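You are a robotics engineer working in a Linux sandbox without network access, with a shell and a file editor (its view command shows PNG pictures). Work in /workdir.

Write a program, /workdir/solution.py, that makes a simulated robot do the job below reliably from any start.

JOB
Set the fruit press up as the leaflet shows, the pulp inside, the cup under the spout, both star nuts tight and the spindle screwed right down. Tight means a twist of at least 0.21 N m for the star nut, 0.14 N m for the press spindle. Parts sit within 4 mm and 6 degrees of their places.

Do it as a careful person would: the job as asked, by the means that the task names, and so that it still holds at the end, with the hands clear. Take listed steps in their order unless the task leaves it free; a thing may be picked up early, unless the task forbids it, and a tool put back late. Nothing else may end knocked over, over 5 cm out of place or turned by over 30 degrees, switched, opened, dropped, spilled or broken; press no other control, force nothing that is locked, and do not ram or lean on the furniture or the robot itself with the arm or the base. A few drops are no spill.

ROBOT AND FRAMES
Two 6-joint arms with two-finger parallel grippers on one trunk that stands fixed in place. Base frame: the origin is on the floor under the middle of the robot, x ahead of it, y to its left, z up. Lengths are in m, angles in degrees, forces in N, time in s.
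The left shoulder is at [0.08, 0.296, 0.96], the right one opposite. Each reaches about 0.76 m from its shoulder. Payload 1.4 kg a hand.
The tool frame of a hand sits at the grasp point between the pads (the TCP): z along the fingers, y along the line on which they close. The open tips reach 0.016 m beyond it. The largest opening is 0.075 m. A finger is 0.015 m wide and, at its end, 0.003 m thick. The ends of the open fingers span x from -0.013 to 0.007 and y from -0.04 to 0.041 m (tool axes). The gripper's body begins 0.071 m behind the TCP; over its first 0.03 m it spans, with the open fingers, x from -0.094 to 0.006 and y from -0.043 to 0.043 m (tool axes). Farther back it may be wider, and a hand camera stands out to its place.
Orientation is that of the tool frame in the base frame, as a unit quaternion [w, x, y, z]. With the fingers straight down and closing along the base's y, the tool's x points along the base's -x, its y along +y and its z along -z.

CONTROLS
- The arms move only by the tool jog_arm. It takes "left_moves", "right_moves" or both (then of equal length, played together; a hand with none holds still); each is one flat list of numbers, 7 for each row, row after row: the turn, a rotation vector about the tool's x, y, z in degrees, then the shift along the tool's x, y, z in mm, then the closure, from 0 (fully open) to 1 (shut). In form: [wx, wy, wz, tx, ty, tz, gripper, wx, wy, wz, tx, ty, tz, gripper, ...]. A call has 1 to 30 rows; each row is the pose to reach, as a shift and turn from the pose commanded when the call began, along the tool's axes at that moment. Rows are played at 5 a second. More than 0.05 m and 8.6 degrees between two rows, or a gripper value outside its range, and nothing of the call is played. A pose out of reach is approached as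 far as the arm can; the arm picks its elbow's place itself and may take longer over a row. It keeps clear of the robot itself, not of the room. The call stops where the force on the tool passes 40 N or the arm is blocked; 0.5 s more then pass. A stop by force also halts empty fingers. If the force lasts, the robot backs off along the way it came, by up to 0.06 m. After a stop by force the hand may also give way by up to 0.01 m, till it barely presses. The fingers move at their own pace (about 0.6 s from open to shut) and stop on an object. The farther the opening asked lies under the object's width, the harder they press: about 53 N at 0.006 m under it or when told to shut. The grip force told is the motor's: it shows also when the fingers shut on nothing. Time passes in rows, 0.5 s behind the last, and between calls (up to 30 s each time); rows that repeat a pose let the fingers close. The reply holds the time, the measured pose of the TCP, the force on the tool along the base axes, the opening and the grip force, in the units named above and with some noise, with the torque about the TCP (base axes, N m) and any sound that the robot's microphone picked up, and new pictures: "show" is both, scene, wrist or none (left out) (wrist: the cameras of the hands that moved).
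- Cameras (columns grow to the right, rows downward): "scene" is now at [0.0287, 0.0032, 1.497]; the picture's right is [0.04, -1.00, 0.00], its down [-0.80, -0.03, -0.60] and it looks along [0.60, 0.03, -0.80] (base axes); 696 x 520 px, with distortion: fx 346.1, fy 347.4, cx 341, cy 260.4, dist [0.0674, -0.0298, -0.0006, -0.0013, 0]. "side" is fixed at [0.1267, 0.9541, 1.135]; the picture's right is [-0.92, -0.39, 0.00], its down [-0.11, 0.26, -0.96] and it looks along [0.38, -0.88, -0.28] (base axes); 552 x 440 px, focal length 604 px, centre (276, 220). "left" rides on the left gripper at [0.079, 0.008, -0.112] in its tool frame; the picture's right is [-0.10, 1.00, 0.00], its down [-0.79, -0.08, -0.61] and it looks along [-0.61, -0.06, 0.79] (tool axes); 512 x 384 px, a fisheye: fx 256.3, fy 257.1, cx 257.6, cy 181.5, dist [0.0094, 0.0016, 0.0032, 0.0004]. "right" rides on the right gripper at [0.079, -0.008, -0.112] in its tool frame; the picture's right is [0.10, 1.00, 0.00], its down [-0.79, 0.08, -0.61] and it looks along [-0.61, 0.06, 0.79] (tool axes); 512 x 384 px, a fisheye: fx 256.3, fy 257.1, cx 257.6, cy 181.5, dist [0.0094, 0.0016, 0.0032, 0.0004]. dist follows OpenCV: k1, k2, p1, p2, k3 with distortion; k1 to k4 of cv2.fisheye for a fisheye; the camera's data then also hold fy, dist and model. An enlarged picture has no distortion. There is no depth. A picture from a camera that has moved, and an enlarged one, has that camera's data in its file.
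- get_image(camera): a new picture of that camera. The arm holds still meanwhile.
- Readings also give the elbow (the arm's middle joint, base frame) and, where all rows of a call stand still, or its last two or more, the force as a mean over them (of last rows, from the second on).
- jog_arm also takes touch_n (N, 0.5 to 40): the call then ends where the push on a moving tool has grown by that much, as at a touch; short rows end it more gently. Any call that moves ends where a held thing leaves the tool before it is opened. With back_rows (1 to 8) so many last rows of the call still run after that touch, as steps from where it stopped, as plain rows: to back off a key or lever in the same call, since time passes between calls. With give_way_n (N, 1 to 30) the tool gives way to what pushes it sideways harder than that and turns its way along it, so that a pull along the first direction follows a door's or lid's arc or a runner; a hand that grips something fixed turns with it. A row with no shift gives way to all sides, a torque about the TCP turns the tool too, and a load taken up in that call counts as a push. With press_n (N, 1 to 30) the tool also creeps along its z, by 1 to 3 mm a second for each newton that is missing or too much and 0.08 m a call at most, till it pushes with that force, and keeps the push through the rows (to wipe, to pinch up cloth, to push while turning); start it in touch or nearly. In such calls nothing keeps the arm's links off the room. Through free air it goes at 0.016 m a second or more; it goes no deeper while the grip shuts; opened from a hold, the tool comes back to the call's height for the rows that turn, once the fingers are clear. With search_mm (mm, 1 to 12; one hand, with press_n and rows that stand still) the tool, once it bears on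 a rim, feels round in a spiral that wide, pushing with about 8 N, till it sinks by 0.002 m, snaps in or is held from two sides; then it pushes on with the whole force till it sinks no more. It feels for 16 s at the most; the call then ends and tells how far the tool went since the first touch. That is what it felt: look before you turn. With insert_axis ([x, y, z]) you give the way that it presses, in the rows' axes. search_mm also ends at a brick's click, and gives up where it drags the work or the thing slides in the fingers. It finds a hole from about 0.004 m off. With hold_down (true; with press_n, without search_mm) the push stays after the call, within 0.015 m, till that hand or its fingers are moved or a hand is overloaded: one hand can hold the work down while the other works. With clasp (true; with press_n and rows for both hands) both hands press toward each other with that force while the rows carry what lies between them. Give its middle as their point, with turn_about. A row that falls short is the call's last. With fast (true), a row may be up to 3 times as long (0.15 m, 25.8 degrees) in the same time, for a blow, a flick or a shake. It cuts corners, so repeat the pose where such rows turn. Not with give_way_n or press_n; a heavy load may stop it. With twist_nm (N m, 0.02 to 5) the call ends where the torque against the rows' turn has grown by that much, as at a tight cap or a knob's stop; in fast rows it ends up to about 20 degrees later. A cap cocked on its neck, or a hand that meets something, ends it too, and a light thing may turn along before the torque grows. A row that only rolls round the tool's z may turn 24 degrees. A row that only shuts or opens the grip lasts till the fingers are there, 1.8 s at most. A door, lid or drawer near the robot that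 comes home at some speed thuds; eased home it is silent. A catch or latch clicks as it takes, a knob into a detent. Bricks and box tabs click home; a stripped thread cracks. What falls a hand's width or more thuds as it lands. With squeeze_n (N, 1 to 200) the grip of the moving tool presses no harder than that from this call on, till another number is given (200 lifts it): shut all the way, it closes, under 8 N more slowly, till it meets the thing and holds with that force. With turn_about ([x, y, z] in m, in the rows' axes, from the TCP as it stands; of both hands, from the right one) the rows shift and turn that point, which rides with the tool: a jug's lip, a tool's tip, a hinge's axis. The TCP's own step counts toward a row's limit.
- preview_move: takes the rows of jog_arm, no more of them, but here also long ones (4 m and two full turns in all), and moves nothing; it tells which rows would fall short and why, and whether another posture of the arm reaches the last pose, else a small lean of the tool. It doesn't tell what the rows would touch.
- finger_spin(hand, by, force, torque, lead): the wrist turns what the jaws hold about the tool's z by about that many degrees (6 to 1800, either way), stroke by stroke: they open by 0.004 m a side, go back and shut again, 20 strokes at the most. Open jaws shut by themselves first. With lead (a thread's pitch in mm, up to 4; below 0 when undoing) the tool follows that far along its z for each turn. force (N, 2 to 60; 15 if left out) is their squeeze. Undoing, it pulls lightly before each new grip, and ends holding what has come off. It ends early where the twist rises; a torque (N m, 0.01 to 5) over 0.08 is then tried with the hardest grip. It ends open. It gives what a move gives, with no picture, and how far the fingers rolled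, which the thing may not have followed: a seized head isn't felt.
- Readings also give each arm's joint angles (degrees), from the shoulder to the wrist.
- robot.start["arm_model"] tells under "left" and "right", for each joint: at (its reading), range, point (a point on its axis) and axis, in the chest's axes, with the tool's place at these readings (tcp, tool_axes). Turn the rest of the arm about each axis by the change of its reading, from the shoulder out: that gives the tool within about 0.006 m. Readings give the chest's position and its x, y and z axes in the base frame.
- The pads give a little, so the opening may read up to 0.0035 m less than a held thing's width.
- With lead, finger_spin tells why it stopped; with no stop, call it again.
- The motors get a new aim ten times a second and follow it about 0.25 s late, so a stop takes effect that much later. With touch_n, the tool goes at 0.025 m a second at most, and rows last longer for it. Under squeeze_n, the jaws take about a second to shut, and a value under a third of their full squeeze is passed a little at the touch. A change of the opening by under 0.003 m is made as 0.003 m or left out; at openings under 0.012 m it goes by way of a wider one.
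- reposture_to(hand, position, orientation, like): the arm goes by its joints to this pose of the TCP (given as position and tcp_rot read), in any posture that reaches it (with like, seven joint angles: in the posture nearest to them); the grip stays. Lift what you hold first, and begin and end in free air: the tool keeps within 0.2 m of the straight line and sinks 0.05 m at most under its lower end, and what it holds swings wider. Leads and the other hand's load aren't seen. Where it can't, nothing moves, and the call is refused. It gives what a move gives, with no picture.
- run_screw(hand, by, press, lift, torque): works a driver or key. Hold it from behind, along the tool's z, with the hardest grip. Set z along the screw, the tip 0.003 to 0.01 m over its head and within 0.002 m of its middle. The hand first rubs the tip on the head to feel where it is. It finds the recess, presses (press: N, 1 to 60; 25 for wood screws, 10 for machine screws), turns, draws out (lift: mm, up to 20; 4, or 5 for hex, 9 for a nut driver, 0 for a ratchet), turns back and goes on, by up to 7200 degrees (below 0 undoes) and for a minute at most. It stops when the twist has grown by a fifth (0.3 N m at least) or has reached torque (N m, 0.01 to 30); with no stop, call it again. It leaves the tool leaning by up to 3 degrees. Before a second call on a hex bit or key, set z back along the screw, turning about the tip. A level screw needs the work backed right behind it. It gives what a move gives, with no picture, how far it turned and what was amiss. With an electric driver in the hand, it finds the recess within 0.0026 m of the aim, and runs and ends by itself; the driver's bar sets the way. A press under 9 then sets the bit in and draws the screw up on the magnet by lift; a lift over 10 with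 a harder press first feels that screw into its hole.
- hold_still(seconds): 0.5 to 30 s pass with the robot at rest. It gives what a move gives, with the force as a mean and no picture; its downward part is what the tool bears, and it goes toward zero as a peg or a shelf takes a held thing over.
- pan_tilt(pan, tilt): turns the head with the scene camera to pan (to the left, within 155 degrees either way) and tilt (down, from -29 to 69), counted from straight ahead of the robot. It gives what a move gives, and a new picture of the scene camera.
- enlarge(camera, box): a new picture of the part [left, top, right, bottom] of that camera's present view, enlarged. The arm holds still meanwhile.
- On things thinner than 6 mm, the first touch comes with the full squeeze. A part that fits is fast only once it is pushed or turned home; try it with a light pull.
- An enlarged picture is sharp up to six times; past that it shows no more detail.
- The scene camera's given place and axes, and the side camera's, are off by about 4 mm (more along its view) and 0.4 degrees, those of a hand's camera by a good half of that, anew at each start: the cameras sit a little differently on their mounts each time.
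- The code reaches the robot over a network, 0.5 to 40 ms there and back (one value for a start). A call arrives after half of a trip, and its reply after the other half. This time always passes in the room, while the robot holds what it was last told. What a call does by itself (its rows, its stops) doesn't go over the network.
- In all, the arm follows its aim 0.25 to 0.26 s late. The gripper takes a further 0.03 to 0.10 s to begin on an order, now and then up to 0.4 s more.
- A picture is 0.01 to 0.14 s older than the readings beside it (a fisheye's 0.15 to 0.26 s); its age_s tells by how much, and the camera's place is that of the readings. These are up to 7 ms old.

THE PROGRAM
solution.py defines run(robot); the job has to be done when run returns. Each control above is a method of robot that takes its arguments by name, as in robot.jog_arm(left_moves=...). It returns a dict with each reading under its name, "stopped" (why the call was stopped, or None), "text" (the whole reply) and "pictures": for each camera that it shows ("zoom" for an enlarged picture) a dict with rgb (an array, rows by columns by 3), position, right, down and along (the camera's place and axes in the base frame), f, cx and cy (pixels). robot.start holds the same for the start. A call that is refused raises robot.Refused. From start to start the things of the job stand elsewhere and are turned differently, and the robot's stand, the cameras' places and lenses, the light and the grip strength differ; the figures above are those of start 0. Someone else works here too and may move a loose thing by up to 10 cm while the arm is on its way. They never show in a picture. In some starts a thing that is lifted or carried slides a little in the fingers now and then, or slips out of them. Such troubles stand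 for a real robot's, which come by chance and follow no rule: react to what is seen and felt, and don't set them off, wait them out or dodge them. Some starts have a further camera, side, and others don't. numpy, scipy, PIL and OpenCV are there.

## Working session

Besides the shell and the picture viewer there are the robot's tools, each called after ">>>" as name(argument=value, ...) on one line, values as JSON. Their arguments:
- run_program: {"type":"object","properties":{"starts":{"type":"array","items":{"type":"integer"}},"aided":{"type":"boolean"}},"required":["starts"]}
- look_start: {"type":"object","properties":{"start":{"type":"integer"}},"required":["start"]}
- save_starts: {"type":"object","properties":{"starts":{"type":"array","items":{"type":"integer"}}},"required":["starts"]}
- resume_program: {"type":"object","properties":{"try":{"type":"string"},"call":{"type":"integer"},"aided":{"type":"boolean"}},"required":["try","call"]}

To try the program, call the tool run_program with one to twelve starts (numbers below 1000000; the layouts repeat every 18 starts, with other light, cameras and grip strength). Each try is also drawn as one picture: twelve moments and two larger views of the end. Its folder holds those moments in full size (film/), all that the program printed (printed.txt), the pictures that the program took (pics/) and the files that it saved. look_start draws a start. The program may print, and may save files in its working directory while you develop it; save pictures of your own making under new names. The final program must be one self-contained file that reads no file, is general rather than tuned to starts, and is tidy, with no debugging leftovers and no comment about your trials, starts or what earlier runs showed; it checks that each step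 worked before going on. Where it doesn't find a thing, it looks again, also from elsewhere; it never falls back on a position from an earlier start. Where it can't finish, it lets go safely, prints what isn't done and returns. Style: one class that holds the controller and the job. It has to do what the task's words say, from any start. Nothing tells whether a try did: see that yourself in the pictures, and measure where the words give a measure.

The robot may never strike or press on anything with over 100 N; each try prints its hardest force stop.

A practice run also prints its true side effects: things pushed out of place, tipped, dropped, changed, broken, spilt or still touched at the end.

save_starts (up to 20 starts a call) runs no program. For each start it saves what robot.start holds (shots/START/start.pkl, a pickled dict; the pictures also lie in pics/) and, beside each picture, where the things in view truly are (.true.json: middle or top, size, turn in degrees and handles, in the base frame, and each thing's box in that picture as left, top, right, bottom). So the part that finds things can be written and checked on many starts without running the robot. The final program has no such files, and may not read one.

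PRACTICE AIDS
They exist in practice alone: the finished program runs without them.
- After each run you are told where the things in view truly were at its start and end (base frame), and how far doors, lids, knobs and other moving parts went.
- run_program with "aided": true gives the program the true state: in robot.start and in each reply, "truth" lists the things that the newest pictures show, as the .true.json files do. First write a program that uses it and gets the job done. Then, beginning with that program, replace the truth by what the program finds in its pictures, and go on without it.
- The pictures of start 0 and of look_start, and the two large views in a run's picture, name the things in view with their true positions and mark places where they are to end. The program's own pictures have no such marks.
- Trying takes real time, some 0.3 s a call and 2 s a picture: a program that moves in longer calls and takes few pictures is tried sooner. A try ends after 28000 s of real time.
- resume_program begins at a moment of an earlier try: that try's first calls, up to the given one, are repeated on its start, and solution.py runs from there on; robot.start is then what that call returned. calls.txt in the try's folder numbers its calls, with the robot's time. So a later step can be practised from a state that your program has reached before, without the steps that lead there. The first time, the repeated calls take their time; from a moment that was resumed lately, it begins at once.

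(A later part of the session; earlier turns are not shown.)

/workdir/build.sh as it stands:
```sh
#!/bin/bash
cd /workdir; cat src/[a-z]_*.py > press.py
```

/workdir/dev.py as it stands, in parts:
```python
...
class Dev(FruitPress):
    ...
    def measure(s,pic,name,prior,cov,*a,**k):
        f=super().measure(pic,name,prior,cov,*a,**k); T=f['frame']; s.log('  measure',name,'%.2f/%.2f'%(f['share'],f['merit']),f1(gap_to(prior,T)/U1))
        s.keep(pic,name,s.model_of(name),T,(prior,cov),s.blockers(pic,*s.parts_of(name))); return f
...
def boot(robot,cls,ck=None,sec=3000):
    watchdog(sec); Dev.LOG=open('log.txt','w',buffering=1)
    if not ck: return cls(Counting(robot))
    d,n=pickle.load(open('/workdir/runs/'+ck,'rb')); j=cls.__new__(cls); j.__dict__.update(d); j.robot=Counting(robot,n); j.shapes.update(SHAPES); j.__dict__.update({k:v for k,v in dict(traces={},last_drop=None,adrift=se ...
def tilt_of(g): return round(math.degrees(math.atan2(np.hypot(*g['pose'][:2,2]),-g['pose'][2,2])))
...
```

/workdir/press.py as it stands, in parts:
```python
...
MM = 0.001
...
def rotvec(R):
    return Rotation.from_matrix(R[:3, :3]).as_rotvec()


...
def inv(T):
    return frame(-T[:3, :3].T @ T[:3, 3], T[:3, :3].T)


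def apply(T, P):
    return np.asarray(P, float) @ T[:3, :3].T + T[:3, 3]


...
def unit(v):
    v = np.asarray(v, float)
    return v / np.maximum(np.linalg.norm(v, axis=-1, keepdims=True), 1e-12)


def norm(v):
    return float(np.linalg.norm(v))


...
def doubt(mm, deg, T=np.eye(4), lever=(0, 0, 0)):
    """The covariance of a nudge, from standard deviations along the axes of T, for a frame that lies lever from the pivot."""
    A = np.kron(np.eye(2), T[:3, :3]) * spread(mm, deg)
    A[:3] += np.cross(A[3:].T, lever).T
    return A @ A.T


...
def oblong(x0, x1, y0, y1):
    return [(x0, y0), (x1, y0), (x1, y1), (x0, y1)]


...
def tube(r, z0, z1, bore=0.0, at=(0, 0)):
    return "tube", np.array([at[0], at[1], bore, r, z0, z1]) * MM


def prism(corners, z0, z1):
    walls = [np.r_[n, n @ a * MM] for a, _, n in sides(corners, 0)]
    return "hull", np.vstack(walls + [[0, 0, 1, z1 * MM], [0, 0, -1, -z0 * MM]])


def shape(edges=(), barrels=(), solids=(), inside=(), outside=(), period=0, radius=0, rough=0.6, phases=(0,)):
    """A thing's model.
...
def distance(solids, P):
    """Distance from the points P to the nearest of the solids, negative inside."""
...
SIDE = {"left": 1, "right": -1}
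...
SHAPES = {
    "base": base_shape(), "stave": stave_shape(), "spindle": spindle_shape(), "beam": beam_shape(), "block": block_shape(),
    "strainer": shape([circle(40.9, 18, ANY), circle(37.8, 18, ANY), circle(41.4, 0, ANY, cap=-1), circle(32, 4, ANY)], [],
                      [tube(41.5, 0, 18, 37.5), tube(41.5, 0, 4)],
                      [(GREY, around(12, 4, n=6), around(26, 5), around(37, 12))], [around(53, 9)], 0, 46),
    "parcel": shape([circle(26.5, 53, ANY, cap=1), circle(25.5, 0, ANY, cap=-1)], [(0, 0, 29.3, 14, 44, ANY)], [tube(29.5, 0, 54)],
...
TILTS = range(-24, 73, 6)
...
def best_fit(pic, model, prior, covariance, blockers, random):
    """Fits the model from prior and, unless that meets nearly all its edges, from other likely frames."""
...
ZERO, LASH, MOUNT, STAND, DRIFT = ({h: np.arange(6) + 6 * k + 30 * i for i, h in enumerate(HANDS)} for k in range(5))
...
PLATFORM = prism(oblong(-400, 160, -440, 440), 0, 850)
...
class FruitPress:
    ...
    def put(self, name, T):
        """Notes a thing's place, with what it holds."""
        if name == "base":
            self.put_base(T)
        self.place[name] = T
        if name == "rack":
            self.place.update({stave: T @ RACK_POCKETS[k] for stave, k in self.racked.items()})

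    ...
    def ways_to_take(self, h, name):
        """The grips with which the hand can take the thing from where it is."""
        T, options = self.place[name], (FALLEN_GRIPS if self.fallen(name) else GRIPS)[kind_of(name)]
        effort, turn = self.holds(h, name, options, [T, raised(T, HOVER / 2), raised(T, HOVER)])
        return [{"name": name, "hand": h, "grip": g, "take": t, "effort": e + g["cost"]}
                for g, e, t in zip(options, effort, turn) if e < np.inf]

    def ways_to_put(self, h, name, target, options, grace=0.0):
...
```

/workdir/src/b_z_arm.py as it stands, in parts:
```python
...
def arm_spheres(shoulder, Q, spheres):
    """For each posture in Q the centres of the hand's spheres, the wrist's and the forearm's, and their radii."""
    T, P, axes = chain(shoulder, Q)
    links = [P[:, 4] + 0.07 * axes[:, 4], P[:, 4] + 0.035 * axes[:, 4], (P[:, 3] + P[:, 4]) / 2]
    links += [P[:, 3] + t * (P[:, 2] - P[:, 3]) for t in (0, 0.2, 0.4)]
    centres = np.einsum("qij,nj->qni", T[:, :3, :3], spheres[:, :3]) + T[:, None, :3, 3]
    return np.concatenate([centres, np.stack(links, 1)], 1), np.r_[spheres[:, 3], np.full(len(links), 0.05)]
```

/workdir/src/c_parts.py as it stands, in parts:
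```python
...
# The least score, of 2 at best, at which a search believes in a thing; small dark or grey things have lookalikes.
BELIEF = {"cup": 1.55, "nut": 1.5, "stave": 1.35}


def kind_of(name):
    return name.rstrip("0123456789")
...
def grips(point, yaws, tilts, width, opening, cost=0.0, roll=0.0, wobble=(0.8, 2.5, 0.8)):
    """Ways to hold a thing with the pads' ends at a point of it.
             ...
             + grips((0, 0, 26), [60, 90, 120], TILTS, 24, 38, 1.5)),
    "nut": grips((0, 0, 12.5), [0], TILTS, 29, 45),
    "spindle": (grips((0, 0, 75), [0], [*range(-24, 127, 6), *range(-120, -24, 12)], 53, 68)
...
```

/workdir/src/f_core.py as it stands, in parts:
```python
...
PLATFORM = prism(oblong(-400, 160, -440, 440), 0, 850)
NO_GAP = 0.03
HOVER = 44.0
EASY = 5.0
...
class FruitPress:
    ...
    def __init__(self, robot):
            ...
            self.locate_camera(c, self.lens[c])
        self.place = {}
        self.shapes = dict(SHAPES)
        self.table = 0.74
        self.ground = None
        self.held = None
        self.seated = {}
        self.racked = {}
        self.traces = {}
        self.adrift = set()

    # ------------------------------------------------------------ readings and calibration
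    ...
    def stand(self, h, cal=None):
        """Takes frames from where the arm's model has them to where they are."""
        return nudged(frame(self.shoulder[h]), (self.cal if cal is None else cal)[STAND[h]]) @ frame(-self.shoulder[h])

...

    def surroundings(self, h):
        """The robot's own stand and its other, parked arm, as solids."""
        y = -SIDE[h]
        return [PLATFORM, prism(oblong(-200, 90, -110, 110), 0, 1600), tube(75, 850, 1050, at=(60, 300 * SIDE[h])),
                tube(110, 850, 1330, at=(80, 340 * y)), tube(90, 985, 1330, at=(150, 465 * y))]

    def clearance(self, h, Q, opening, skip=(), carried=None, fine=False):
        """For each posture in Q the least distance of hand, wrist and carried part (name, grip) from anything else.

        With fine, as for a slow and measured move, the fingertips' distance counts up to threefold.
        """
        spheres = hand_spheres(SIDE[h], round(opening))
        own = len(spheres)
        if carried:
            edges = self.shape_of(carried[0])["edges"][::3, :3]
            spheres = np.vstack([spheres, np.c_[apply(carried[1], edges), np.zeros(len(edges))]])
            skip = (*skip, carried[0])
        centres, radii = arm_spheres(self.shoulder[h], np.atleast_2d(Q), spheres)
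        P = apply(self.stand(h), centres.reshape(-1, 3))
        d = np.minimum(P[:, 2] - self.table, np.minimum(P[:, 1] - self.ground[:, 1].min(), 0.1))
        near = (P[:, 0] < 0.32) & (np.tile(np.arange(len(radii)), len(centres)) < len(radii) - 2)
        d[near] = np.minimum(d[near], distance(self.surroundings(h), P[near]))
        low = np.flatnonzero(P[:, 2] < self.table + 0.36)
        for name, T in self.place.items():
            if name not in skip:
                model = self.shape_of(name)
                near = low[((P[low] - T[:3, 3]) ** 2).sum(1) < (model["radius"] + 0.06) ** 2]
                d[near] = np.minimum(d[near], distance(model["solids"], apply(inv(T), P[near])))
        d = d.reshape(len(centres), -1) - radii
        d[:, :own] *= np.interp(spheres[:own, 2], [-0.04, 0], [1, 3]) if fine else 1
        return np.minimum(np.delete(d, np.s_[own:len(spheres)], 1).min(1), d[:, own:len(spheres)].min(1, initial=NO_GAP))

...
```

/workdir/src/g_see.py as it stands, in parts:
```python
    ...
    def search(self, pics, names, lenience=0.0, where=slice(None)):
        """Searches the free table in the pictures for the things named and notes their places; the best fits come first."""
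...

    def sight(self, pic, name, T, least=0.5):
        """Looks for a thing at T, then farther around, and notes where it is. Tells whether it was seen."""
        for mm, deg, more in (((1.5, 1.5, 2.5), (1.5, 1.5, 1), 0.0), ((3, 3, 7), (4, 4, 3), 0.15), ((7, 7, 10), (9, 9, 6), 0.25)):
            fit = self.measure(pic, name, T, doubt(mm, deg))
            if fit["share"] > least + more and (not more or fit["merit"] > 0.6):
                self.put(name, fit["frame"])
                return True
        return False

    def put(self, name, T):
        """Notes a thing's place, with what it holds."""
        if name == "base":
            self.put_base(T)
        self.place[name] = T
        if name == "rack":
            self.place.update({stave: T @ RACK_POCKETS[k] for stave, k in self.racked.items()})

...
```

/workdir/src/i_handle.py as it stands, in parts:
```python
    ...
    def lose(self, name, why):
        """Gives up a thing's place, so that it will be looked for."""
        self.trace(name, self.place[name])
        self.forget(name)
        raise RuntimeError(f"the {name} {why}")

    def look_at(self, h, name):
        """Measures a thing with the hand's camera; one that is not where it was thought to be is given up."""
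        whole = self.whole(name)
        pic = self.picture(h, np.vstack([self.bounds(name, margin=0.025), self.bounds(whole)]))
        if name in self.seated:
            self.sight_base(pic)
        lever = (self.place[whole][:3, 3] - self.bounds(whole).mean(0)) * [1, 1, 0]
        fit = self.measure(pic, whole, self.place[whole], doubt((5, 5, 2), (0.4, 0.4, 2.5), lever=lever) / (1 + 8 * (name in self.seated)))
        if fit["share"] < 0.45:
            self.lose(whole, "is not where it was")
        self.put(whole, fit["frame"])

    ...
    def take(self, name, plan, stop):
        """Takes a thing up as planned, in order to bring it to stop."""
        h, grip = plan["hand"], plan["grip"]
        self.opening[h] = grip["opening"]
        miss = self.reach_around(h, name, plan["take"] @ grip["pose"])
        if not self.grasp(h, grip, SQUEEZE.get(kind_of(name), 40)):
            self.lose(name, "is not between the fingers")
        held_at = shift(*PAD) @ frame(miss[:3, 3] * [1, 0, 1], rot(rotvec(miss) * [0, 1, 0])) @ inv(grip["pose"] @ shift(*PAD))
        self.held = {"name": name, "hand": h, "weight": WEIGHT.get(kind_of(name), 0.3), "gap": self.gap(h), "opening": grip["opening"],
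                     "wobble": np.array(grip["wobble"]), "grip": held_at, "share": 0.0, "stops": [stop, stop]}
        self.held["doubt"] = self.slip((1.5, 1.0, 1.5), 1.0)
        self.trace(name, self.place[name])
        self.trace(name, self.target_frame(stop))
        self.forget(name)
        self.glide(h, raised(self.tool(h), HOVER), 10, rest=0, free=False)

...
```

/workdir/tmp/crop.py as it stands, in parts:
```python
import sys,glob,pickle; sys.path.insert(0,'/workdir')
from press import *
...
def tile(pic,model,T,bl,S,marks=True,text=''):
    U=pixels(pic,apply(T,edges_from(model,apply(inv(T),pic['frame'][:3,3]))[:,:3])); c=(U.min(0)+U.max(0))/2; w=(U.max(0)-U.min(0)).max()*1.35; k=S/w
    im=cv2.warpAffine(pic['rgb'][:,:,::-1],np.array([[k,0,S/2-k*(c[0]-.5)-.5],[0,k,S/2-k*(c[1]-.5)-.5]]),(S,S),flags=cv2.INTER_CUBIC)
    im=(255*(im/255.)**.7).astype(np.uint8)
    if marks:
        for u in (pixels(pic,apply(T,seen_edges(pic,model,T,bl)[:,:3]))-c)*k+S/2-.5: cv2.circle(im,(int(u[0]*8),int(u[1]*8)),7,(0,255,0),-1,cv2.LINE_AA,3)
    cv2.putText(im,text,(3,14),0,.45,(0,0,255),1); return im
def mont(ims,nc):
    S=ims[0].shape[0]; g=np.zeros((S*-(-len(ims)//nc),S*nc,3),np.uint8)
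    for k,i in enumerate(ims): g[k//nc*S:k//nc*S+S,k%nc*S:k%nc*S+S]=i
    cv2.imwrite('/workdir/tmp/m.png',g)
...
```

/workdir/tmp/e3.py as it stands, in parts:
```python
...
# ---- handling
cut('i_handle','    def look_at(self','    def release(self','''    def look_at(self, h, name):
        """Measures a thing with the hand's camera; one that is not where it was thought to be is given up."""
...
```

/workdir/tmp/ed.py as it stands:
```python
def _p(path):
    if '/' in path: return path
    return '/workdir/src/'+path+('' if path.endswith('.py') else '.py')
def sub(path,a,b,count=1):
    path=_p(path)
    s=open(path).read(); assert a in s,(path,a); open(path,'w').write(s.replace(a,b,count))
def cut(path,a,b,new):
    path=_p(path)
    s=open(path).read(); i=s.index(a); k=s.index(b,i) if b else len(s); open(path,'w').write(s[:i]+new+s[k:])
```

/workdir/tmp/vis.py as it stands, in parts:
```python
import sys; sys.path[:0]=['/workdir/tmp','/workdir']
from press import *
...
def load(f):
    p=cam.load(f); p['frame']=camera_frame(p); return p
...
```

```bash
cd /workdir && cat > tmp/e.py <<'E'
import sys; sys.path.insert(0,'/workdir/tmp')
from ed import *
cut('f_core','    def surroundings(','    def clearance(','''    def body_clearance(self, h, P, margin):
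        """The distance of the hand's and wrist's spheres P (posture, sphere, 3) from the robot's stand and its other, parked arm."""
        y = -SIDE[h]
        body = [tube(75, 850, 1050, at=(60, 300 * SIDE[h])), prism(oblong(-200, 90, -110, 110), 0, 1600),
                tube(110, 850, 1330, at=(80, 340 * y)), tube(90, 985, 1330, at=(150, 465 * y))]
        d, near = np.full(P.shape[:2], np.inf), P[..., 0] < 0.32
        near[:, -2:] = False
        d[near] = np.minimum(distance(body, P[near]), distance([PLATFORM], P[near]) - margin)
        return d

''')
cut('f_core','''        centres, radii = arm_spheres(self.shoulder[h], np.atleast_2d(Q), spheres)''','''        low = np.flatnonzero(P[:, 2] < self.table + 0.36)''','''        Q = np.atleast_2d(Q)
        centres, radii = arm_spheres(self.shoulder[h], Q, spheres)
        P = apply(self.stand(h), centres.reshape(-1, 3))
        d = self.body_clearance(h, P.reshape(centres.shape), 0.0)
        close = np.flatnonzero(d.min(1) < 0.1)
        as_read = arm_spheres(self.shoulder[h], Q[close] - self.cal[ZERO[h]], spheres)[0]
        d[close] = np.minimum(d[close], self.body_clearance(h, as_read, GUARD))
        d = np.minimum(d.ravel(), np.minimum(P[:, 2] - self.table, P[:, 1] - self.ground[:, 1].min()))
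''')
sub('f_core','NO_GAP = 0.03\n','# The arms stop where, by their readings, they come this near to the platform.\nGUARD = 0.017\nNO_GAP = 0.03\n')
sub('c_parts','''"nut": grips((0, 0, 12.5), [0], TILTS, 29, 45),''','''"nut": grips((0, 0, 12.5), [0], [*TILTS, *range(-60, -24, 6)], 29, 45),''')
# vary the grip after a failure
sub('h_plan','''        return [{"name": name, "hand": h, "grip": g, "take": t, "effort": e + g["cost"]}
                for g, e, t in zip(options, effort, turn) if e < np.inf]
''','''        return [{"name": name, "hand": h, "grip": g, "take": t, "effort": e + g["cost"] + self.staleness(name, h, g)}
                for g, e, t in zip(options, effort, turn) if e < np.inf]

    def staleness(self, name, h, grip):
        """What speaks against a grip because the thing has been taken much like that before."""
        return sum(0.6 * max(0.0, 1 - norm(rotvec(inv(grip["pose"]) @ pose)) / 0.5) for *before, pose in self.tried if before == [name, h])
''')
sub('i_handle','''        self.opening[h] = grip["opening"]
        miss =''','''        self.opening[h] = grip["opening"]
        self.tried.append((name, h, grip["pose"]))
        miss =''')
sub('f_core','        self.traces = {}\n','        self.traces = {}\n        self.tried = []\n')
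# parcel threshold, things on the table stay on it
sub('c_parts','''BELIEF = {"cup": 1.55, "nut": 1.5, "stave": 1.35}
''','''BELIEF = {"cup": 1.55, "nut": 1.5, "stave": 1.35}
# A soft thing's edges are met more easily, so a fit has to meet more of them.
SOFTNESS = {"parcel": 0.27}
''')
sub('i_handle','''        if fit["share"] < 0.45:
            self.lose(whole''','''        if fit["share"] < 0.45 + SOFTNESS.get(name, 0):
            self.lose(whole''')
cut('g_see','    def sight(self','    def put(self','''    def sight(self, pic, name, T, least=0.5):
        """Looks for a thing at T, then farther around, and notes where it is. Tells whether it was seen.

        Away from the press it can only have shifted and turned on the table.
        """
        on_press = norm((T - self.place["base"])[:2, 3]) < 0.12
        for mm, up, tilt, more in ((1.5, 2.5, 1.5, 0.0), (3, 7, 4, 0.15), (7, 10, 9, 0.25)):
            fit = self.measure(pic, name, T, doubt((mm, mm, up), (tilt, tilt, mm)) if on_press else doubt((2 * mm, 2 * mm, 1.5), (0.4, 0.4, mm)))
            if fit["share"] > least + max(more, SOFTNESS.get(name, 0)) and (not more or fit["merit"] > 0.6):
                self.put(name, fit["frame"])
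                return True
        return False

''')
E
python3 tmp/e.py && ./build.sh && sed -i "s/dict(traces={},/dict(traces={},tried=[],/" dev.py; grep -nE "CHOOSE|PRINT|SITS|!!|sweep|FOUND|inspect" runs/024_start32/log.txt | tail -42 | cut -c1-170
```

```text
16:[37 100s] CHOOSE strainer -> seat right tilt 10 w 7.5 drop 12.5 via (0, 0, 35) effort 1.6 at 439.5 -533.5
38:[54 131s] SITS strainer True -0.8 -0.4 -0.7 targetTRUTH strainer -0.1 -1.0 -0.5 tilt 0 est 0.0 off -0.1 6.5 0.8
40:[54 131s] CHOOSE parcel -> seat left tilt 54 w 59 drop 0 via (0, 0, 35) effort 0.9 at 407.6 293.7
62:[77 176s] SITS parcel True 0.0 0.7 0.6 targetTRUTH parcel 1.1 -1.3 -1.5 tilt 0 est 0.0 off -0.2 6.2 0.1
64:[77 176s] CHOOSE stave4 -> slot6 right tilt 48 w 24 drop 0 via (0, 0, 100) effort 2.0 at 372.6 54.2
85:[98 243s] SITS stave4 True 0.4 0.6 -0.2 targetTRUTH stave4 -0.5 -0.8 -0.5 tilt 0 est 0.0 off 0.2 5.8 -0.3
87:[98 243s] CHOOSE stave9 -> slot5 right tilt 54 w 24 drop 11 via (0, 28, 36) effort 3.3 at 424.4 53.0
108:[117 277s] SITS stave9 True 0.6 -0.2 -0.2 targetTRUTH stave9 -0.1 -1.4 -0.5 tilt 0 est 0.0 off -0.4 5.5 -0.4
110:[117 277s] CHOOSE stave3 -> slot4 right tilt 36 w 9 drop 0 via (0, 28, 36) effort 1.1 at 371.2 92.7
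191:[177 369s] SITS stave3 True -0.8 0.3 0.1 targetTRUTH stave3 -0.7 -0.2 -0.5 tilt 0 est 0.0 off -0.5 5.5 -0.3
193:[177 369s] CHOOSE stave2 -> slot3 right tilt 18 w 9 drop 0 via (0, 28, 36) effort 1.4 at 374.6 128.8
284:PRINT Trying again: the stave2 does not go in. 
368:PRINT Trying again: the stave2 does not go in. 
378:[307 558s] CHOOSE stave2 -> slot3 right tilt 18 w 9 drop 0 via (0, 28, 36) effort 1.0 at 487.8 -418.4
380:PRINT Trying again: the stave2 is not where it was. 
395:[318 569s] FOUND stave2 366.9 159.3 753.2 lean 3
396:[318 569s] CHOOSE stave2 -> slot3 right tilt 60 w 24 drop 11 via (0, 28, 36) effort 5.0 at 366.9 159.3
421:[341 611s] SITS stave2 True -0.1 -0.6 -0.6 targetTRUTH stave2 0.1 -1.0 -0.5 tilt 0 est 0.0 off 0.2 5.1 -0.2
423:[341 611s] CHOOSE stave1 -> slot7 right tilt 60 w 9 drop 0 via (0, 0, 100) effort 1.1 at 377.5 164.5
429:PRINT Trying again: the stave1 is not between the fingers. 
436:[356 641s] FOUND stave1 368.0 194.0 754.3 lean 3
437:[356 641s] CHOOSE stave1 -> slot7 right tilt 60 w 9 drop 0 via (0, 0, 100) effort 6.0 at 368.0 194.0
439:PRINT Trying again: the stave1 is not where it was. 
444:[366 663s] FOUND stave1 368.1 194.3 754.2 lean 3
445:[366 663s] CHOOSE stave1 -> slot7 right tilt 60 w 9 drop 0 via (0, 0, 100) effort 4.8 at 368.1 194.3
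447:PRINT Trying again: the stave1 is not where it was. 
452:[376 684s] FOUND stave1 368.3 194.4 754.1 lean 3
453:[376 684s] CHOOSE stave1 -> slot7 right tilt 60 w 9 drop 0 via (0, 0, 100) effort 4.0 at 368.3 194.4
455:PRINT Trying again: the stave1 is not where it was. 
460:[386 705s] FOUND stave1 368.5 194.5 754.0 lean 3
461:[386 705s] CHOOSE stave1 -> slot7 right tilt 60 w 9 drop 0 via (0, 0, 100) effort 3.5 at 368.5 194.5
463:PRINT Trying again: the stave1 is not where it was. 
468:[396 726s] FOUND stave1 368.6 194.6 753.9 lean 3
469:[396 726s] CHOOSE stave1 -> slot7 right tilt 60 w 9 drop 0 via (0, 0, 100) effort 3.0 at 368.6 194.6
471:PRINT Trying again: the stave1 is not where it was. 
476:[406 746s] FOUND stave1 368.8 194.7 753.7 lean 3
477:[406 746s] CHOOSE stave1 -> slot7 right tilt 60 w 9 drop 0 via (0, 0, 100) effort 2.7 at 368.8 194.7
479:PRINT Trying again: the stave1 is not where it was. 
484:[416 767s] FOUND stave1 368.9 194.7 753.6 lean 3
485:[416 767s] CHOOSE stave1 -> slot7 right tilt 60 w 9 drop 0 via (0, 0, 100) effort 2.5 at 368.9 194.7
487:PRINT Trying again: the stave1 is not where it was. 
488:PRINT Stopped: too many attempts have failed. Not done: the staves, the hoop, the pressing plate, the cross beam, the first star nut, the second star nut, the spindle
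```

```bash
cd /workdir && sed -n '193,250p' runs/024_start32/log.txt | cut -c1-150 | grep -vE "base right True"; sed -n '369,380p' runs/024_start32/log.txt | cut -c1-150
```

```text
[177 369s] CHOOSE stave2 -> slot3 right tilt 18 w 9 drop 0 via (0, 28, 36) effort 1.4 at 374.6 128.8
[179 376s]   measure rack 0.71/0.65 1.8 -0.4 1.1 0.1 0.0 -0.3
[179 376s]   looked TRUTH stave2 0.6 -0.9 2.6 tilt 4 est 0.5 off -0.5 5.5 -0.3
[180 377s]   glide 7.3 2.0 3.1 err 1.8 0.7 3.1 0.5 -0.4 -0.1 F 8.3 13.5 1.2 
[183 382s]   settle True 3 1.9 0.7 3.1 0.5 -0.4 -0.1 -> -2.4 -2.5 -3.5 -0.1 0.7 0.1
[184 384s]   glide 2.2 2.5 -24.7 err 1.2 1.3 2.3 0.4 0.1 0.1 F 0.1 -0.5 2.8 
[185 386s]   settle True 1 1.2 1.4 2.3 0.4 0.1 0.1 -> 0.8 0.2 1.1 0.1 0.2 0.0
[186 387s]   close 1 gap 8.1 37.2
[189 392s]   measure stave2 0.95/0.80 -0.8 0.5 -1.3 -0.0 0.5 1.3
[189 392s]   held 0.5 0.3 0.8 0.2 0.4 0.5 TRUTH stave2 3.6 -3.0 0.6 tilt 4 est 4.3 off -0.5 5.5 -0.3
[191 397s]   measure stave2 1.00/0.82 0.0 0.5 0.2 0.0 0.0 0.2
[191 397s]   held 0.5 0.3 0.7 0.2 0.4 0.4 TRUTH stave2 1.2 0.1 -1.0 tilt 1 est 0.3 off 0.4 5.3 -0.4
[193 400s]   glide -2.0 2.3 -7.2 err 1.0 -0.5 0.8 0.3 -0.1 -0.2 F -0.8 -0.7 3.1 
[194 400s]   measure stave2 0.63/0.58 -0.3 -0.1 -0.1 -0.1 0.1 0.1
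[194 400s]   measure stave2 0.75/0.66 -0.3 -1.1 0.2 -0.8 -0.2 -0.3
[194 400s]   held 0.5 0.3 0.7 0.2 0.4 0.4 TRUTH stave2 0.5 0.9 -2.4 tilt 1 est 0.2 off 0.4 5.1 -0.3
[197 406s]   settle True 3 0.6 -1.0 0.9 0.2 -0.0 -0.1 -> 0.4 -0.1 1.3 0.5 0.1 -1.3
[198 407s]   glide -0.5 0.8 -10.3 err 1.2 1.0 2.9 0.3 -0.2 -0.2 F 3.0 0.7 6.7 
[199 407s]   measure base 0.68/0.58 1.3 0.0 -0.7 -0.0 -0.0 -0.0
[199 407s]   measure stave2 0.67/0.58 0.0 -0.2 -0.1 -0.3 0.1 0.3
[199 407s]   seen_inside False
[200 410s]   glide -0.9 -0.6 6.1 err -4.0 -1.7 -2.2 -0.3 0.7 -0.1 F 0.2 0.7 -3.5 
[201 410s]   measure stave2 0.83/0.72 -0.3 -0.7 0.2 -0.6 0.0 0.4
[201 410s]   held 0.5 0.3 0.8 0.2 0.4 0.5 TRUTH stave2 -1.1 0.3 -0.2 tilt 0 est 1.1 off 0.1 5.2 -0.2
[202 412s]   settle True 1 -4.8 -2.2 -2.0 -0.8 0.8 0.4 -> 0.9 0.5 -1.9 -0.3 -0.2 -0.2
[203 413s]   glide -0.6 -0.9 -7.1 err -0.1 0.3 2.1 -0.0 -0.0 0.1 F 7.1 3.4 6.6 
[204 413s]   measure base 0.68/0.58 0.1 0.1 -1.4 0.2 0.0 -0.1
[204 413s]   measure stave2 0.68/0.58 -0.2 0.0 -0.1 0.0 0.0 0.2
[204 413s]   seen_inside False
[206 418s]   glide 0.8 0.4 -2.9 err 0.1 -0.2 3.2 0.0 -0.3 0.0 F -8.5 -3.1 -0.1 
[207 418s]   measure base 0.68/0.58 0.2 -0.2 -0.6 0.1 0.0 -0.1
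[207 418s]   measure stave2 0.66/0.57 -0.4 0.3 -0.1 0.1 0.1 0.2
[207 418s]   seen_inside False
[208 420s]   glide -1.1 -0.8 5.8 err -1.2 0.2 -0.9 -0.1 0.2 0.1 F 1.9 1.6 -4.1 
[209 420s]   measure stave2 0.78/0.68 -0.3 -0.3 0.1 -0.2 0.0 0.3
[209 420s]   measure stave2 0.76/0.67 -0.5 -0.5 0.4 -0.1 -0.1 0.4
[209 420s]   held 0.5 0.3 0.8 0.3 0.5 0.5 TRUTH stave2 -1.5 -0.2 0.6 tilt 0 est 0.4 off -0.2 5.1 -0.1
[214 428s]   settle True 5 -2.1 -0.4 -1.2 -0.3 0.3 0.4 -> 0.5 0.1 -0.2 -0.2 -0.3 0.3
[215 430s]   glide -0.1 -0.3 -8.8 err 0.3 0.8 2.8 0.1 -0.2 0.3 F -5.2 -1.0 3.4 
[216 430s]   measure base 0.67/0.58 0.0 -0.0 -0.8 0.1 0.1 -0.0
[216 430s]   measure stave2 0.68/0.58 -0.1 -0.1 0.1 0.1 -0.0 -0.0
[216 430s]   seen_inside False
[218 434s]   glide 0.1 0.3 -2.6 err 0.3 0.3 3.0 0.1 -0.3 0.2 F -12.9 -4.1 -0.9 
[219 434s]   measure base 0.66/0.57 0.1 -0.4 -0.7 0.1 0.0 -0.2
[219 434s]   measure stave2 0.65/0.57 -0.2 0.0 0.2 0.2 0.0 -0.1
[219 434s]   seen_inside False
[220 436s]   glide 3.0 2.0 6.1 err -0.8 -0.2 -0.4 0.1 -0.1 0.3 F -12.6 -4.7 -2.9 
[221 436s]   measure stave2 0.75/0.66 0.9 -0.1 -0.1 -0.1 -0.6 0.2
[221 436s]   measure stave2 0.73/0.65 1.2 -0.3 -0.3 -0.4 -0.7 0.0
[221 436s]   held 0.5 0.4 0.8 0.3 0.5 0.6 TRUTH stave2 -1.0 -0.4 -0.5 tilt 1 est 0.6 off -0.2 5.2 -0.2
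[222 438s]   glide 0.6 0.2 -8.6 err -0.5 -0.4 4.3 -0.1 -0.1 0.2 F -2.8 -1.6 4.2 
[223 438s]   measure base 0.67/0.58 -0.1 0.2 -0.6 0.1 0.1 0.0
[223 438s]   measure stave2 0.69/0.59 -0.4 0.4 0.1 0.3 0.4 -0.2
[298 544s]   base scene True share 0.87 moved 0.1 0.3 -0.0 -0.0 -0.0 0.1 | base 0.0 0.3 -0.0 0.1
[300 548s]   measure stave2 0.89/0.76 0.6 -0.4 0.2 -0.2 -0.4 -0.2
[300 548s]   held 0.5 0.3 0.7 0.2 0.4 0.4 TRUTH stave2 -1.9 -3.6 -0.6 tilt 1 est 0.3 off -0.3 5.1 -0.2
[302 550s]   measure stave2 0.87/0.75 -0.4 -0.3 -0.1 -0.0 0.1 -0.0
[302 550s]   held 0.4 0.3 0.7 0.2 0.4 0.3 TRUTH stave2 -2.4 -4.9 -0.6 tilt 1 est 0.2 off -0.3 5.1 -0.2
[303 553s]   glide 0.9 -0.1 -41.0 err 0.7 0.0 -0.1 0.0 0.0 -0.2 F 1.3 -1.1 4.5 
[304 553s]   measure stave2 0.87/0.74 0.3 0.6 -0.0 0.2 -0.1 -0.0
[304 553s]   held 0.4 0.3 0.6 0.2 0.3 0.3 TRUTH stave2 -2.5 -4.7 -1.6 tilt 1 est 0.2 off -0.3 5.1 -0.2
[305 555s]   glide -1.0 -0.4 -2.9 err -0.0 1.1 -0.8 0.2 -0.0 -0.1 F 1.4 0.5 5.3 
[307 558s] CHOOSE stave2 -> slot3 right tilt 18 w 9 drop 0 via (0, 28, 36) effort 1.0 at 487.8 -418.4
[309 561s]   measure stave2 0.28/0.28 -4.2 0.1 -0.3 0.0 -0.0 -1.4
PRINT Trying again: the stave2 is not where it was. 
```

```bash
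cd /workdir && for s in 33 34; do n=$(grep -n "not seen in its place" runs/024_start$s/log.txt | head -1 | cut -d: -f1); sed -n "$((n-27)),$((n+12))p" runs/024_start$s/log.txt | cut -c1-140; echo ======; done
```

```text
[606 1182s]   measure base 0.64/0.57 0.5 0.5 -0.6 0.1 0.0 -0.1
[606 1182s]   measure nut1 0.92/0.86 0.2 -0.1 -0.0 0.1 -0.1 0.0
[606 1182s]   seen_inside False
[607 1184s]   glide 0.1 0.4 6.3 err -0.6 1.6 -6.1 0.2 0.0 0.2 F -5.6 2.0 -3.9 
[608 1184s]   base left True share 0.63 moved 0.3 0.4 -0.3 0.0 -0.0 0.0 | base 0.2 0.2 -0.1 0.0
[608 1184s]   measure nut1 0.91/0.85 0.6 -0.3 0.2 0.0 -0.2 0.0
[608 1184s]   held 0.9 0.7 1.4 1.4 0.7 1.0 
[609 1186s]   settle True 1 -0.3 0.9 -5.6 0.2 -0.2 0.2 -> -0.1 -0.0 -0.8 -0.6 -0.4 0.6
[610 1188s]   glide 0.3 0.0 -8.0 err -0.3 -0.6 3.3 -0.1 -0.5 -0.2 F 0.6 -0.3 4.2 
[611 1188s]   measure base 0.62/0.56 -0.2 -0.3 -0.4 0.1 0.1 -0.1
[611 1188s]   measure nut1 0.94/0.88 0.1 -0.1 -0.4 0.1 0.1 0.0
[611 1188s]   seen_inside False
[613 1192s]   glide 0.5 0.4 -2.6 err -0.1 -0.1 3.0 -0.2 -0.5 -0.0 F -11.2 4.8 -0.7 
[614 1192s]   measure base 0.65/0.57 0.2 0.0 -0.5 0.1 -0.0 -0.0
[614 1192s]   measure nut1 0.91/0.85 0.2 -0.2 -0.1 0.0 -0.0 0.0
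[614 1192s]   seen_inside False
[615 1194s]   glide -1.4 0.8 6.1 err -0.2 -0.6 -2.0 -0.0 -0.0 -0.1 F -1.0 0.0 -5.0 
[616 1194s]   base left True share 0.64 moved -0.1 -0.2 -0.1 0.0 0.0 -0.0 | base -0.0 -0.1 0.0 -0.0
[616 1194s]   measure nut1 0.92/0.86 0.5 -0.2 -0.1 0.0 0.1 -0.0
[616 1194s]   held 0.9 0.8 1.3 1.5 0.7 1.1 
[621 1202s]   settle True 5 0.4 -0.7 -2.0 -0.0 0.1 -0.1 -> -0.8 0.6 0.2 0.2 0.2 -0.2
[622 1204s]   glide 0.7 -0.6 -9.3 err -1.5 1.1 -2.2 -0.0 0.2 0.0 F -0.6 -0.3 2.4 
[625 1207s]   base left True share 0.60 moved 0.1 0.1 -0.1 0.0 -0.0 -0.0 | base 0.0 0.0 0.0 -0.0
[625 1207s]   measure nut1 0.43/0.43 -0.2 -0.3 -0.4 -0.1 0.5 0.0
[625 1207s]   measure nut1 0.71/0.71 0.3 1.2 0.7 -1.8 7.1 -0.0
[625 1207s]   sight left nut1 True
[625 1207s] SITS nut1 False 0.3 1.2 0.7 target
PRINT Trying again: the nut1 is not seen in its place. 
[629 1216s]   base scene True share 0.72 moved -0.4 0.1 0.3 -0.0 0.0 -0.2 | base -0.2 0.1 0.1 -0.2
[631 1217s]   base scene True share 0.73 moved -0.1 -0.0 0.1 -0.0 0.0 -0.1 | base -0.0 0.0 0.0 -0.1
[632 1217s]   measure nut1 0.24/0.24 0.8 -1.3 2.0 0.3 0.1 -0.0
[632 1217s]   measure nut1 0.33/0.33 -0.2 9.3 10.6 -3.8 -2.5 -0.0
[632 1217s]   measure nut1 0.35/0.35 -4.9 10.3 -8.6 4.6 -4.5 0.0
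[632 1217s]   sight scene nut1 False
[633 1217s]   measure nut1 0.00/0.00 0.0 0.0 0.0 -0.0 0.0 -0.0
[633 1217s]   measure nut1 0.01/0.01 0.7 0.2 2.3 -0.0 0.2 0.0
[633 1217s]   measure nut1 0.11/0.11 14.0 8.4 19.7 -2.9 1.5 -0.0
[633 1217s]   sight scene nut1 False
[641 1225s] inspect nut1 532.9 118.4 True 536.2 117.7 739.2
[641 1225s] FOUND nut1 536.2 117.7 739.2 lean 0
======
[394 778s]   held 1.0 0.3 1.5 1.0 0.8 1.0 
[395 780s]   glide -3.8 0.9 -17.7 err 1.6 -0.7 2.5 0.1 -0.4 -0.5 F 6.1 0.5 1.1 
[396 780s]   base right True share 0.52 moved -0.2 0.6 -0.1 0.0 0.0 0.0 | base -0.0 0.2 -0.1 -0.0
[396 780s]   measure nut0 0.77/0.70 0.4 0.4 -0.2 -0.0 0.0 -0.0
[396 780s]   measure nut0 0.80/0.72 0.7 0.6 -0.3 0.1 -0.1 0.1
[396 780s]   held 0.8 0.3 1.2 0.9 0.7 1.1 
[399 786s]   settle True 3 2.2 -0.9 2.4 0.1 -0.4 -0.5 -> 0.4 0.1 1.6 0.1 -0.0 0.3
[400 788s]   glide -0.4 -0.0 -10.6 err 2.5 0.5 3.1 0.3 -0.5 -0.1 F 1.2 -0.5 4.2 
[401 788s]   measure base 0.55/0.53 0.6 0.6 -0.9 -0.0 -0.1 0.0
[401 788s]   measure nut0 0.79/0.71 -0.1 0.1 0.1 0.3 -0.3 0.0
[401 788s]   seen_inside False
[402 790s]   glide -2.3 -0.4 6.0 err 3.2 0.6 4.8 0.3 -0.7 0.1 F 2.4 0.4 -2.0 
[403 790s]   base right True share 0.52 moved 0.2 -0.0 -0.2 -0.0 -0.0 -0.0 | base 0.1 -0.0 0.0 -0.0
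[403 790s]   measure nut0 0.80/0.73 0.1 -0.2 0.1 0.2 -0.4 -0.0
[403 790s]   measure nut0 0.82/0.75 -0.0 -0.3 0.1 0.2 -0.4 -0.0
[403 790s]   held 0.7 0.3 1.1 0.9 0.8 1.2 
[408 798s]   settle True 5 3.2 0.5 5.0 0.5 -1.1 0.1 -> 0.1 -0.0 -1.6 0.4 0.3 -0.3
[409 800s]   glide -0.1 0.1 -7.4 err 2.0 0.9 2.3 0.0 -0.6 0.3 F 9.0 1.9 1.8 
[410 800s]   measure base 0.53/0.52 -0.1 0.7 -0.6 0.0 -0.0 0.0
[410 800s]   measure nut0 0.76/0.69 -0.2 0.3 -0.3 -0.1 0.1 -0.0
[410 800s]   seen_inside True
[413 804s]   base right True share 0.46 moved -0.2 0.2 -0.2 0.0 0.0 -0.0 | base -0.1 0.1 -0.0 -0.0
[413 804s]   measure nut0 0.30/0.30 -0.6 2.2 2.6 -0.4 -0.3 -0.0
[413 804s]   measure nut0 0.34/0.35 -1.1 6.2 4.5 -0.7 4.3 0.0
[413 804s]   measure nut0 0.48/0.48 0.9 3.9 2.2 -15.8 0.4 -0.1
[413 804s]   sight right nut0 False
[413 804s] SITS nut0 False 0.2 -0.1 0.0 target
PRINT Trying again: the nut0 is not seen in its place. 
[417 813s]   base scene True share 0.68 moved 0.0 0.6 -0.4 0.0 -0.1 0.0 | base -0.6 0.6 -0.2 0.0
[419 814s]   base scene True share 0.69 moved 0.1 0.1 -0.1 0.0 -0.0 0.0 | base -0.2 0.0 -0.1 0.0
[420 814s]   measure nut0 0.24/0.24 0.7 1.6 0.5 -0.3 0.2 -0.0
[420 814s]   measure nut0 0.30/0.31 4.0 10.1 1.8 -3.5 3.5 -0.0
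[420 814s]   measure nut0 0.28/0.29 1.6 5.1 -2.0 15.2 3.8 -0.0
[420 814s]   sight scene nut0 False
[421 814s]   measure nut0 0.00/0.00 0.0 0.0 0.0 -0.0 -0.0 0.0
[421 814s]   measure nut0 0.00/0.00 0.0 0.0 0.0 -0.0 -0.0 0.0
[421 814s]   measure nut0 0.00/0.00 0.0 0.0 0.0 -0.0 -0.0 0.0
[421 814s]   sight scene nut0 False
[429 822s] inspect nut0 740.2 -222.9 False 
[432 832s] inspect nut0 705.9 656.7 False 
======
```

```bash
cd /workdir && timeout 100 python3 tmp/crop.py 300 4 0 024_start33:606:nut1 024_start33:616:nut1 024_start33:625:nut1 024_start33:632:nut1 024_start34:396:nut0 024_start34:410:nut0 024_start34:413:nut0 024_start34:420:nut0 && sed -i 's/\*1.35; k=S/*float(os.environ.get("W",1.35)); k=S/; s/^import sys,glob/import os,sys,glob/' tmp/crop.py && W=2.2 timeout 100 python3 tmp/crop.py 320 4 0 024_start33:606:nut1 024_start33:616:nut1 024_start33:625:nut1 024_start33:632:nut1 024_start34:396:nut0 024_start34:410:nut0 024_start34:413:nut0 024_start34:420:nut0
```

```text
(no output)
```

View /workdir/tmp/m.png

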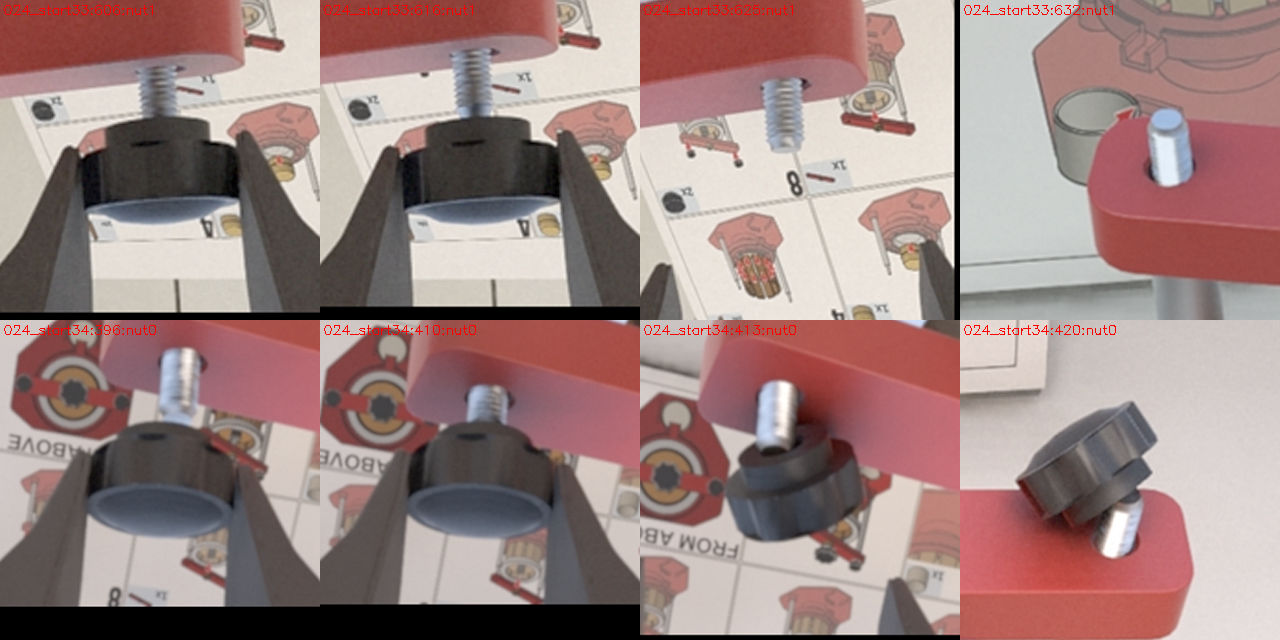

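```bash
cd /workdir; cat > tmp/stat5.py <<'E'
import sys,re,glob
run,kind=sys.argv[1:3]
for d in sorted(glob.glob(f'/workdir/runs/{run}_start*')):
    L=open(d+'/log.txt').read().split('\n'); cur=None
    for l in L:
        if 'CHOOSE' in l:
            if cur: print(cur)
            cur=d[-2:]+' '+' '.join(l.split()[3:10]) if kind in l else None; held=False
        elif cur:
            if ' held ' in l: held=True
            m=re.search(r'glide (\S+) (\S+) (\S+) err (\S+) (\S+) (\S+)',l)
            if m and held and -14<float(m[3])<-1 and abs(float(m[1]))+abs(float(m[2]))<4: cur+=f' {m[6]}'
            if 'seen_inside' in l: cur+='('+l.split()[-1][0]+')'
            if 'SITS' in l: print(cur,'|',' '.join(l.split()[4:8])); cur=None
            elif 'PRINT' in l: cur+=' !'
E
python3 tmp/stat5.py 024 nut; python3 tmp/stat5.py 024 spindle
```

```text
23 nut0 -> seat right tilt 18 w 0.5 | True 0.0 0.9 0.4
23 nut1 -> seat right tilt 30 w !
23 nut1 -> seat right tilt 30 w 0.1 | True -0.3 0.2 0.4
26 nut0 -> seat right tilt 30 w -0.3 | True 0.2 0.4 -0.1
26 nut1 -> seat left tilt 24 w -0.3 | True 0.1 -0.1 0.4
27 nut0 -> seat right tilt 36 w -0.1 | True 0.2 0.4 0.2
27 nut1 -> seat left tilt 24 w 1.0 | True 0.4 -0.5 0.1
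29 nut0 -> seat right tilt 18 w 0.4 | True 0.1 0.3 0.6
29 nut1 -> seat right tilt 24 w -0.3 | True 0.3 0.3 -0.6
30 nut0 -> seat right tilt 30 w 0.4 | True -0.4 0.7 0.1
30 nut1 -> seat left tilt 18 w 0.2 | True 0.2 -0.1 -0.2
31 nut0 -> seat right tilt 12 w 0.6 | True 0.3 0.2 0.2
31 nut1 -> seat right tilt 24 w !
31 nut1 -> seat right tilt 24 w !
31 nut1 -> seat right tilt 24 w !
31 nut1 -> seat right tilt 24 w !
31 nut1 -> seat right tilt 24 w !
31 nut1 -> seat right tilt 24 w !
31 nut1 -> seat right tilt 24 w !
33 nut0 -> seat right tilt 48 w 0.1 | True 0.3 0.7 0.2
33 nut1 -> seat left tilt 48 w 2.9(F) 3.3(F) 3.0(F) -2.2 | False 0.3 1.2 0.7
33 nut1 -> seat left tilt 48 w !
33 nut1 -> seat left tilt 48 w 2.0(F) 2.2(T) | False -1.2 -2.0 3.8
34 nut0 -> seat right tilt 36 w 3.1(F) 2.3(T) | False 0.2 -0.1 0.0
35 nut0 -> seat right tilt 18 w 0.8 | True 0.2 0.4 0.0
35 nut1 -> seat left tilt 42 w 0.4 | True 0.1 -0.6 0.4
23 spindle -> seat left tilt 48 w(F)(F)(F) | True -0.2 0.0 -0.5
26 spindle -> seat left tilt 48 w -0.5 | True -0.0 -0.2 1.6
27 spindle -> seat left tilt 48 w 0.4 5.4(F) -1.4 | True -0.2 0.3 0.4
29 spindle -> seat left tilt 90 w -5.3 | True -0.9 -0.5 1.2
30 spindle -> seat left tilt 60 w -4.9 | True -1.2 -0.0 -0.2
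35 spindle -> seat left tilt 66 w -6.5 | True -1.3 -0.4 0.8
```

```bash
cd /workdir && cat > tmp/q.py <<'E'
import sys,re; sys.path.insert(0,'/workdir/tmp')
from crop import *
np.set_printoptions(suppress=True,precision=2,linewidth=200)
rnd=np.random.default_rng(0); ims=[]; m=SHAPES['nut']
for d in sorted(glob.glob('/workdir/runs/024_start*')):
    for l in open(d+'/log.txt'):
        k=re.match(r'\[(\d+) .*SITS (nut.) True',l)
        if k:
            pic,tag,model,(prior,cov),T,bl=pickle.load(open(f'{d}/fit/{int(k[1]):04d}_{k[2]}.pkl','rb'))
            ray=unit(prior[:3,3]-pic['frame'][:3,3]); r6=np.r_[ray,0,0,0]
            f=best_fit(pic,m,T,doubt(1,1.5)+np.outer(r6,r6)*.008**2,bl,rnd); e=(f['frame']-prior)[:3,3]/MM
            print(d[-2:],k[2],'%.2f'%f['share'],'along %.1f'%(e[:2]@unit(ray[:2])),'z %.1f'%e[2],'down %.0f'%np.degrees(np.arcsin(-ray[2])),'dist %.0f'%(norm(prior[:3,3]-pic['frame'][:3,3])*1e3),'px/mm %.1f'%(pic['f']/norm(prior[:3,3]-pic['frame'][:3,3])/1e3))
            ims.append(tile(pic,m,f['frame'],bl,320,1,d[-2:]))
mont(ims[:12],4)
E
timeout 200 python3 tmp/q.py
```

```text
23 nut0 0.80 along 0.5 z 0.2 down 49 dist 181 px/mm 3.3
23 nut1 0.81 along -0.3 z 0.6 down 39 dist 171 px/mm 3.1
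26 nut0 0.76 along 0.9 z -0.5 down 39 dist 171 px/mm 3.5
26 nut1 0.74 along 0.3 z 0.3 down 45 dist 169 px/mm 3.6
27 nut0 0.81 along 0.8 z -0.0 down 34 dist 172 px/mm 3.2
27 nut1 0.76 along 1.2 z -0.5 down 44 dist 177 px/mm 3.1
29 nut0 0.75 along 0.3 z 0.5 down 50 dist 177 px/mm 3.3
29 nut1 0.78 along 1.1 z -1.2 down 45 dist 175 px/mm 3.2
30 nut0 0.89 along 0.1 z 0.1 down 40 dist 174 px/mm 3.4
30 nut1 0.82 along -0.1 z -0.4 down 77 dist 183 px/mm 2.9
31 nut0 0.63 along 0.6 z -0.2 down 54 dist 183 px/mm 3.5
33 nut0 0.79 along 1.2 z -0.1 down 26 dist 163 px/mm 3.1
35 nut0 0.74 along 0.8 z -0.4 down 49 dist 177 px/mm 3.8
35 nut1 0.82 along 1.3 z 0.0 down 30 dist 163 px/mm 3.1
```

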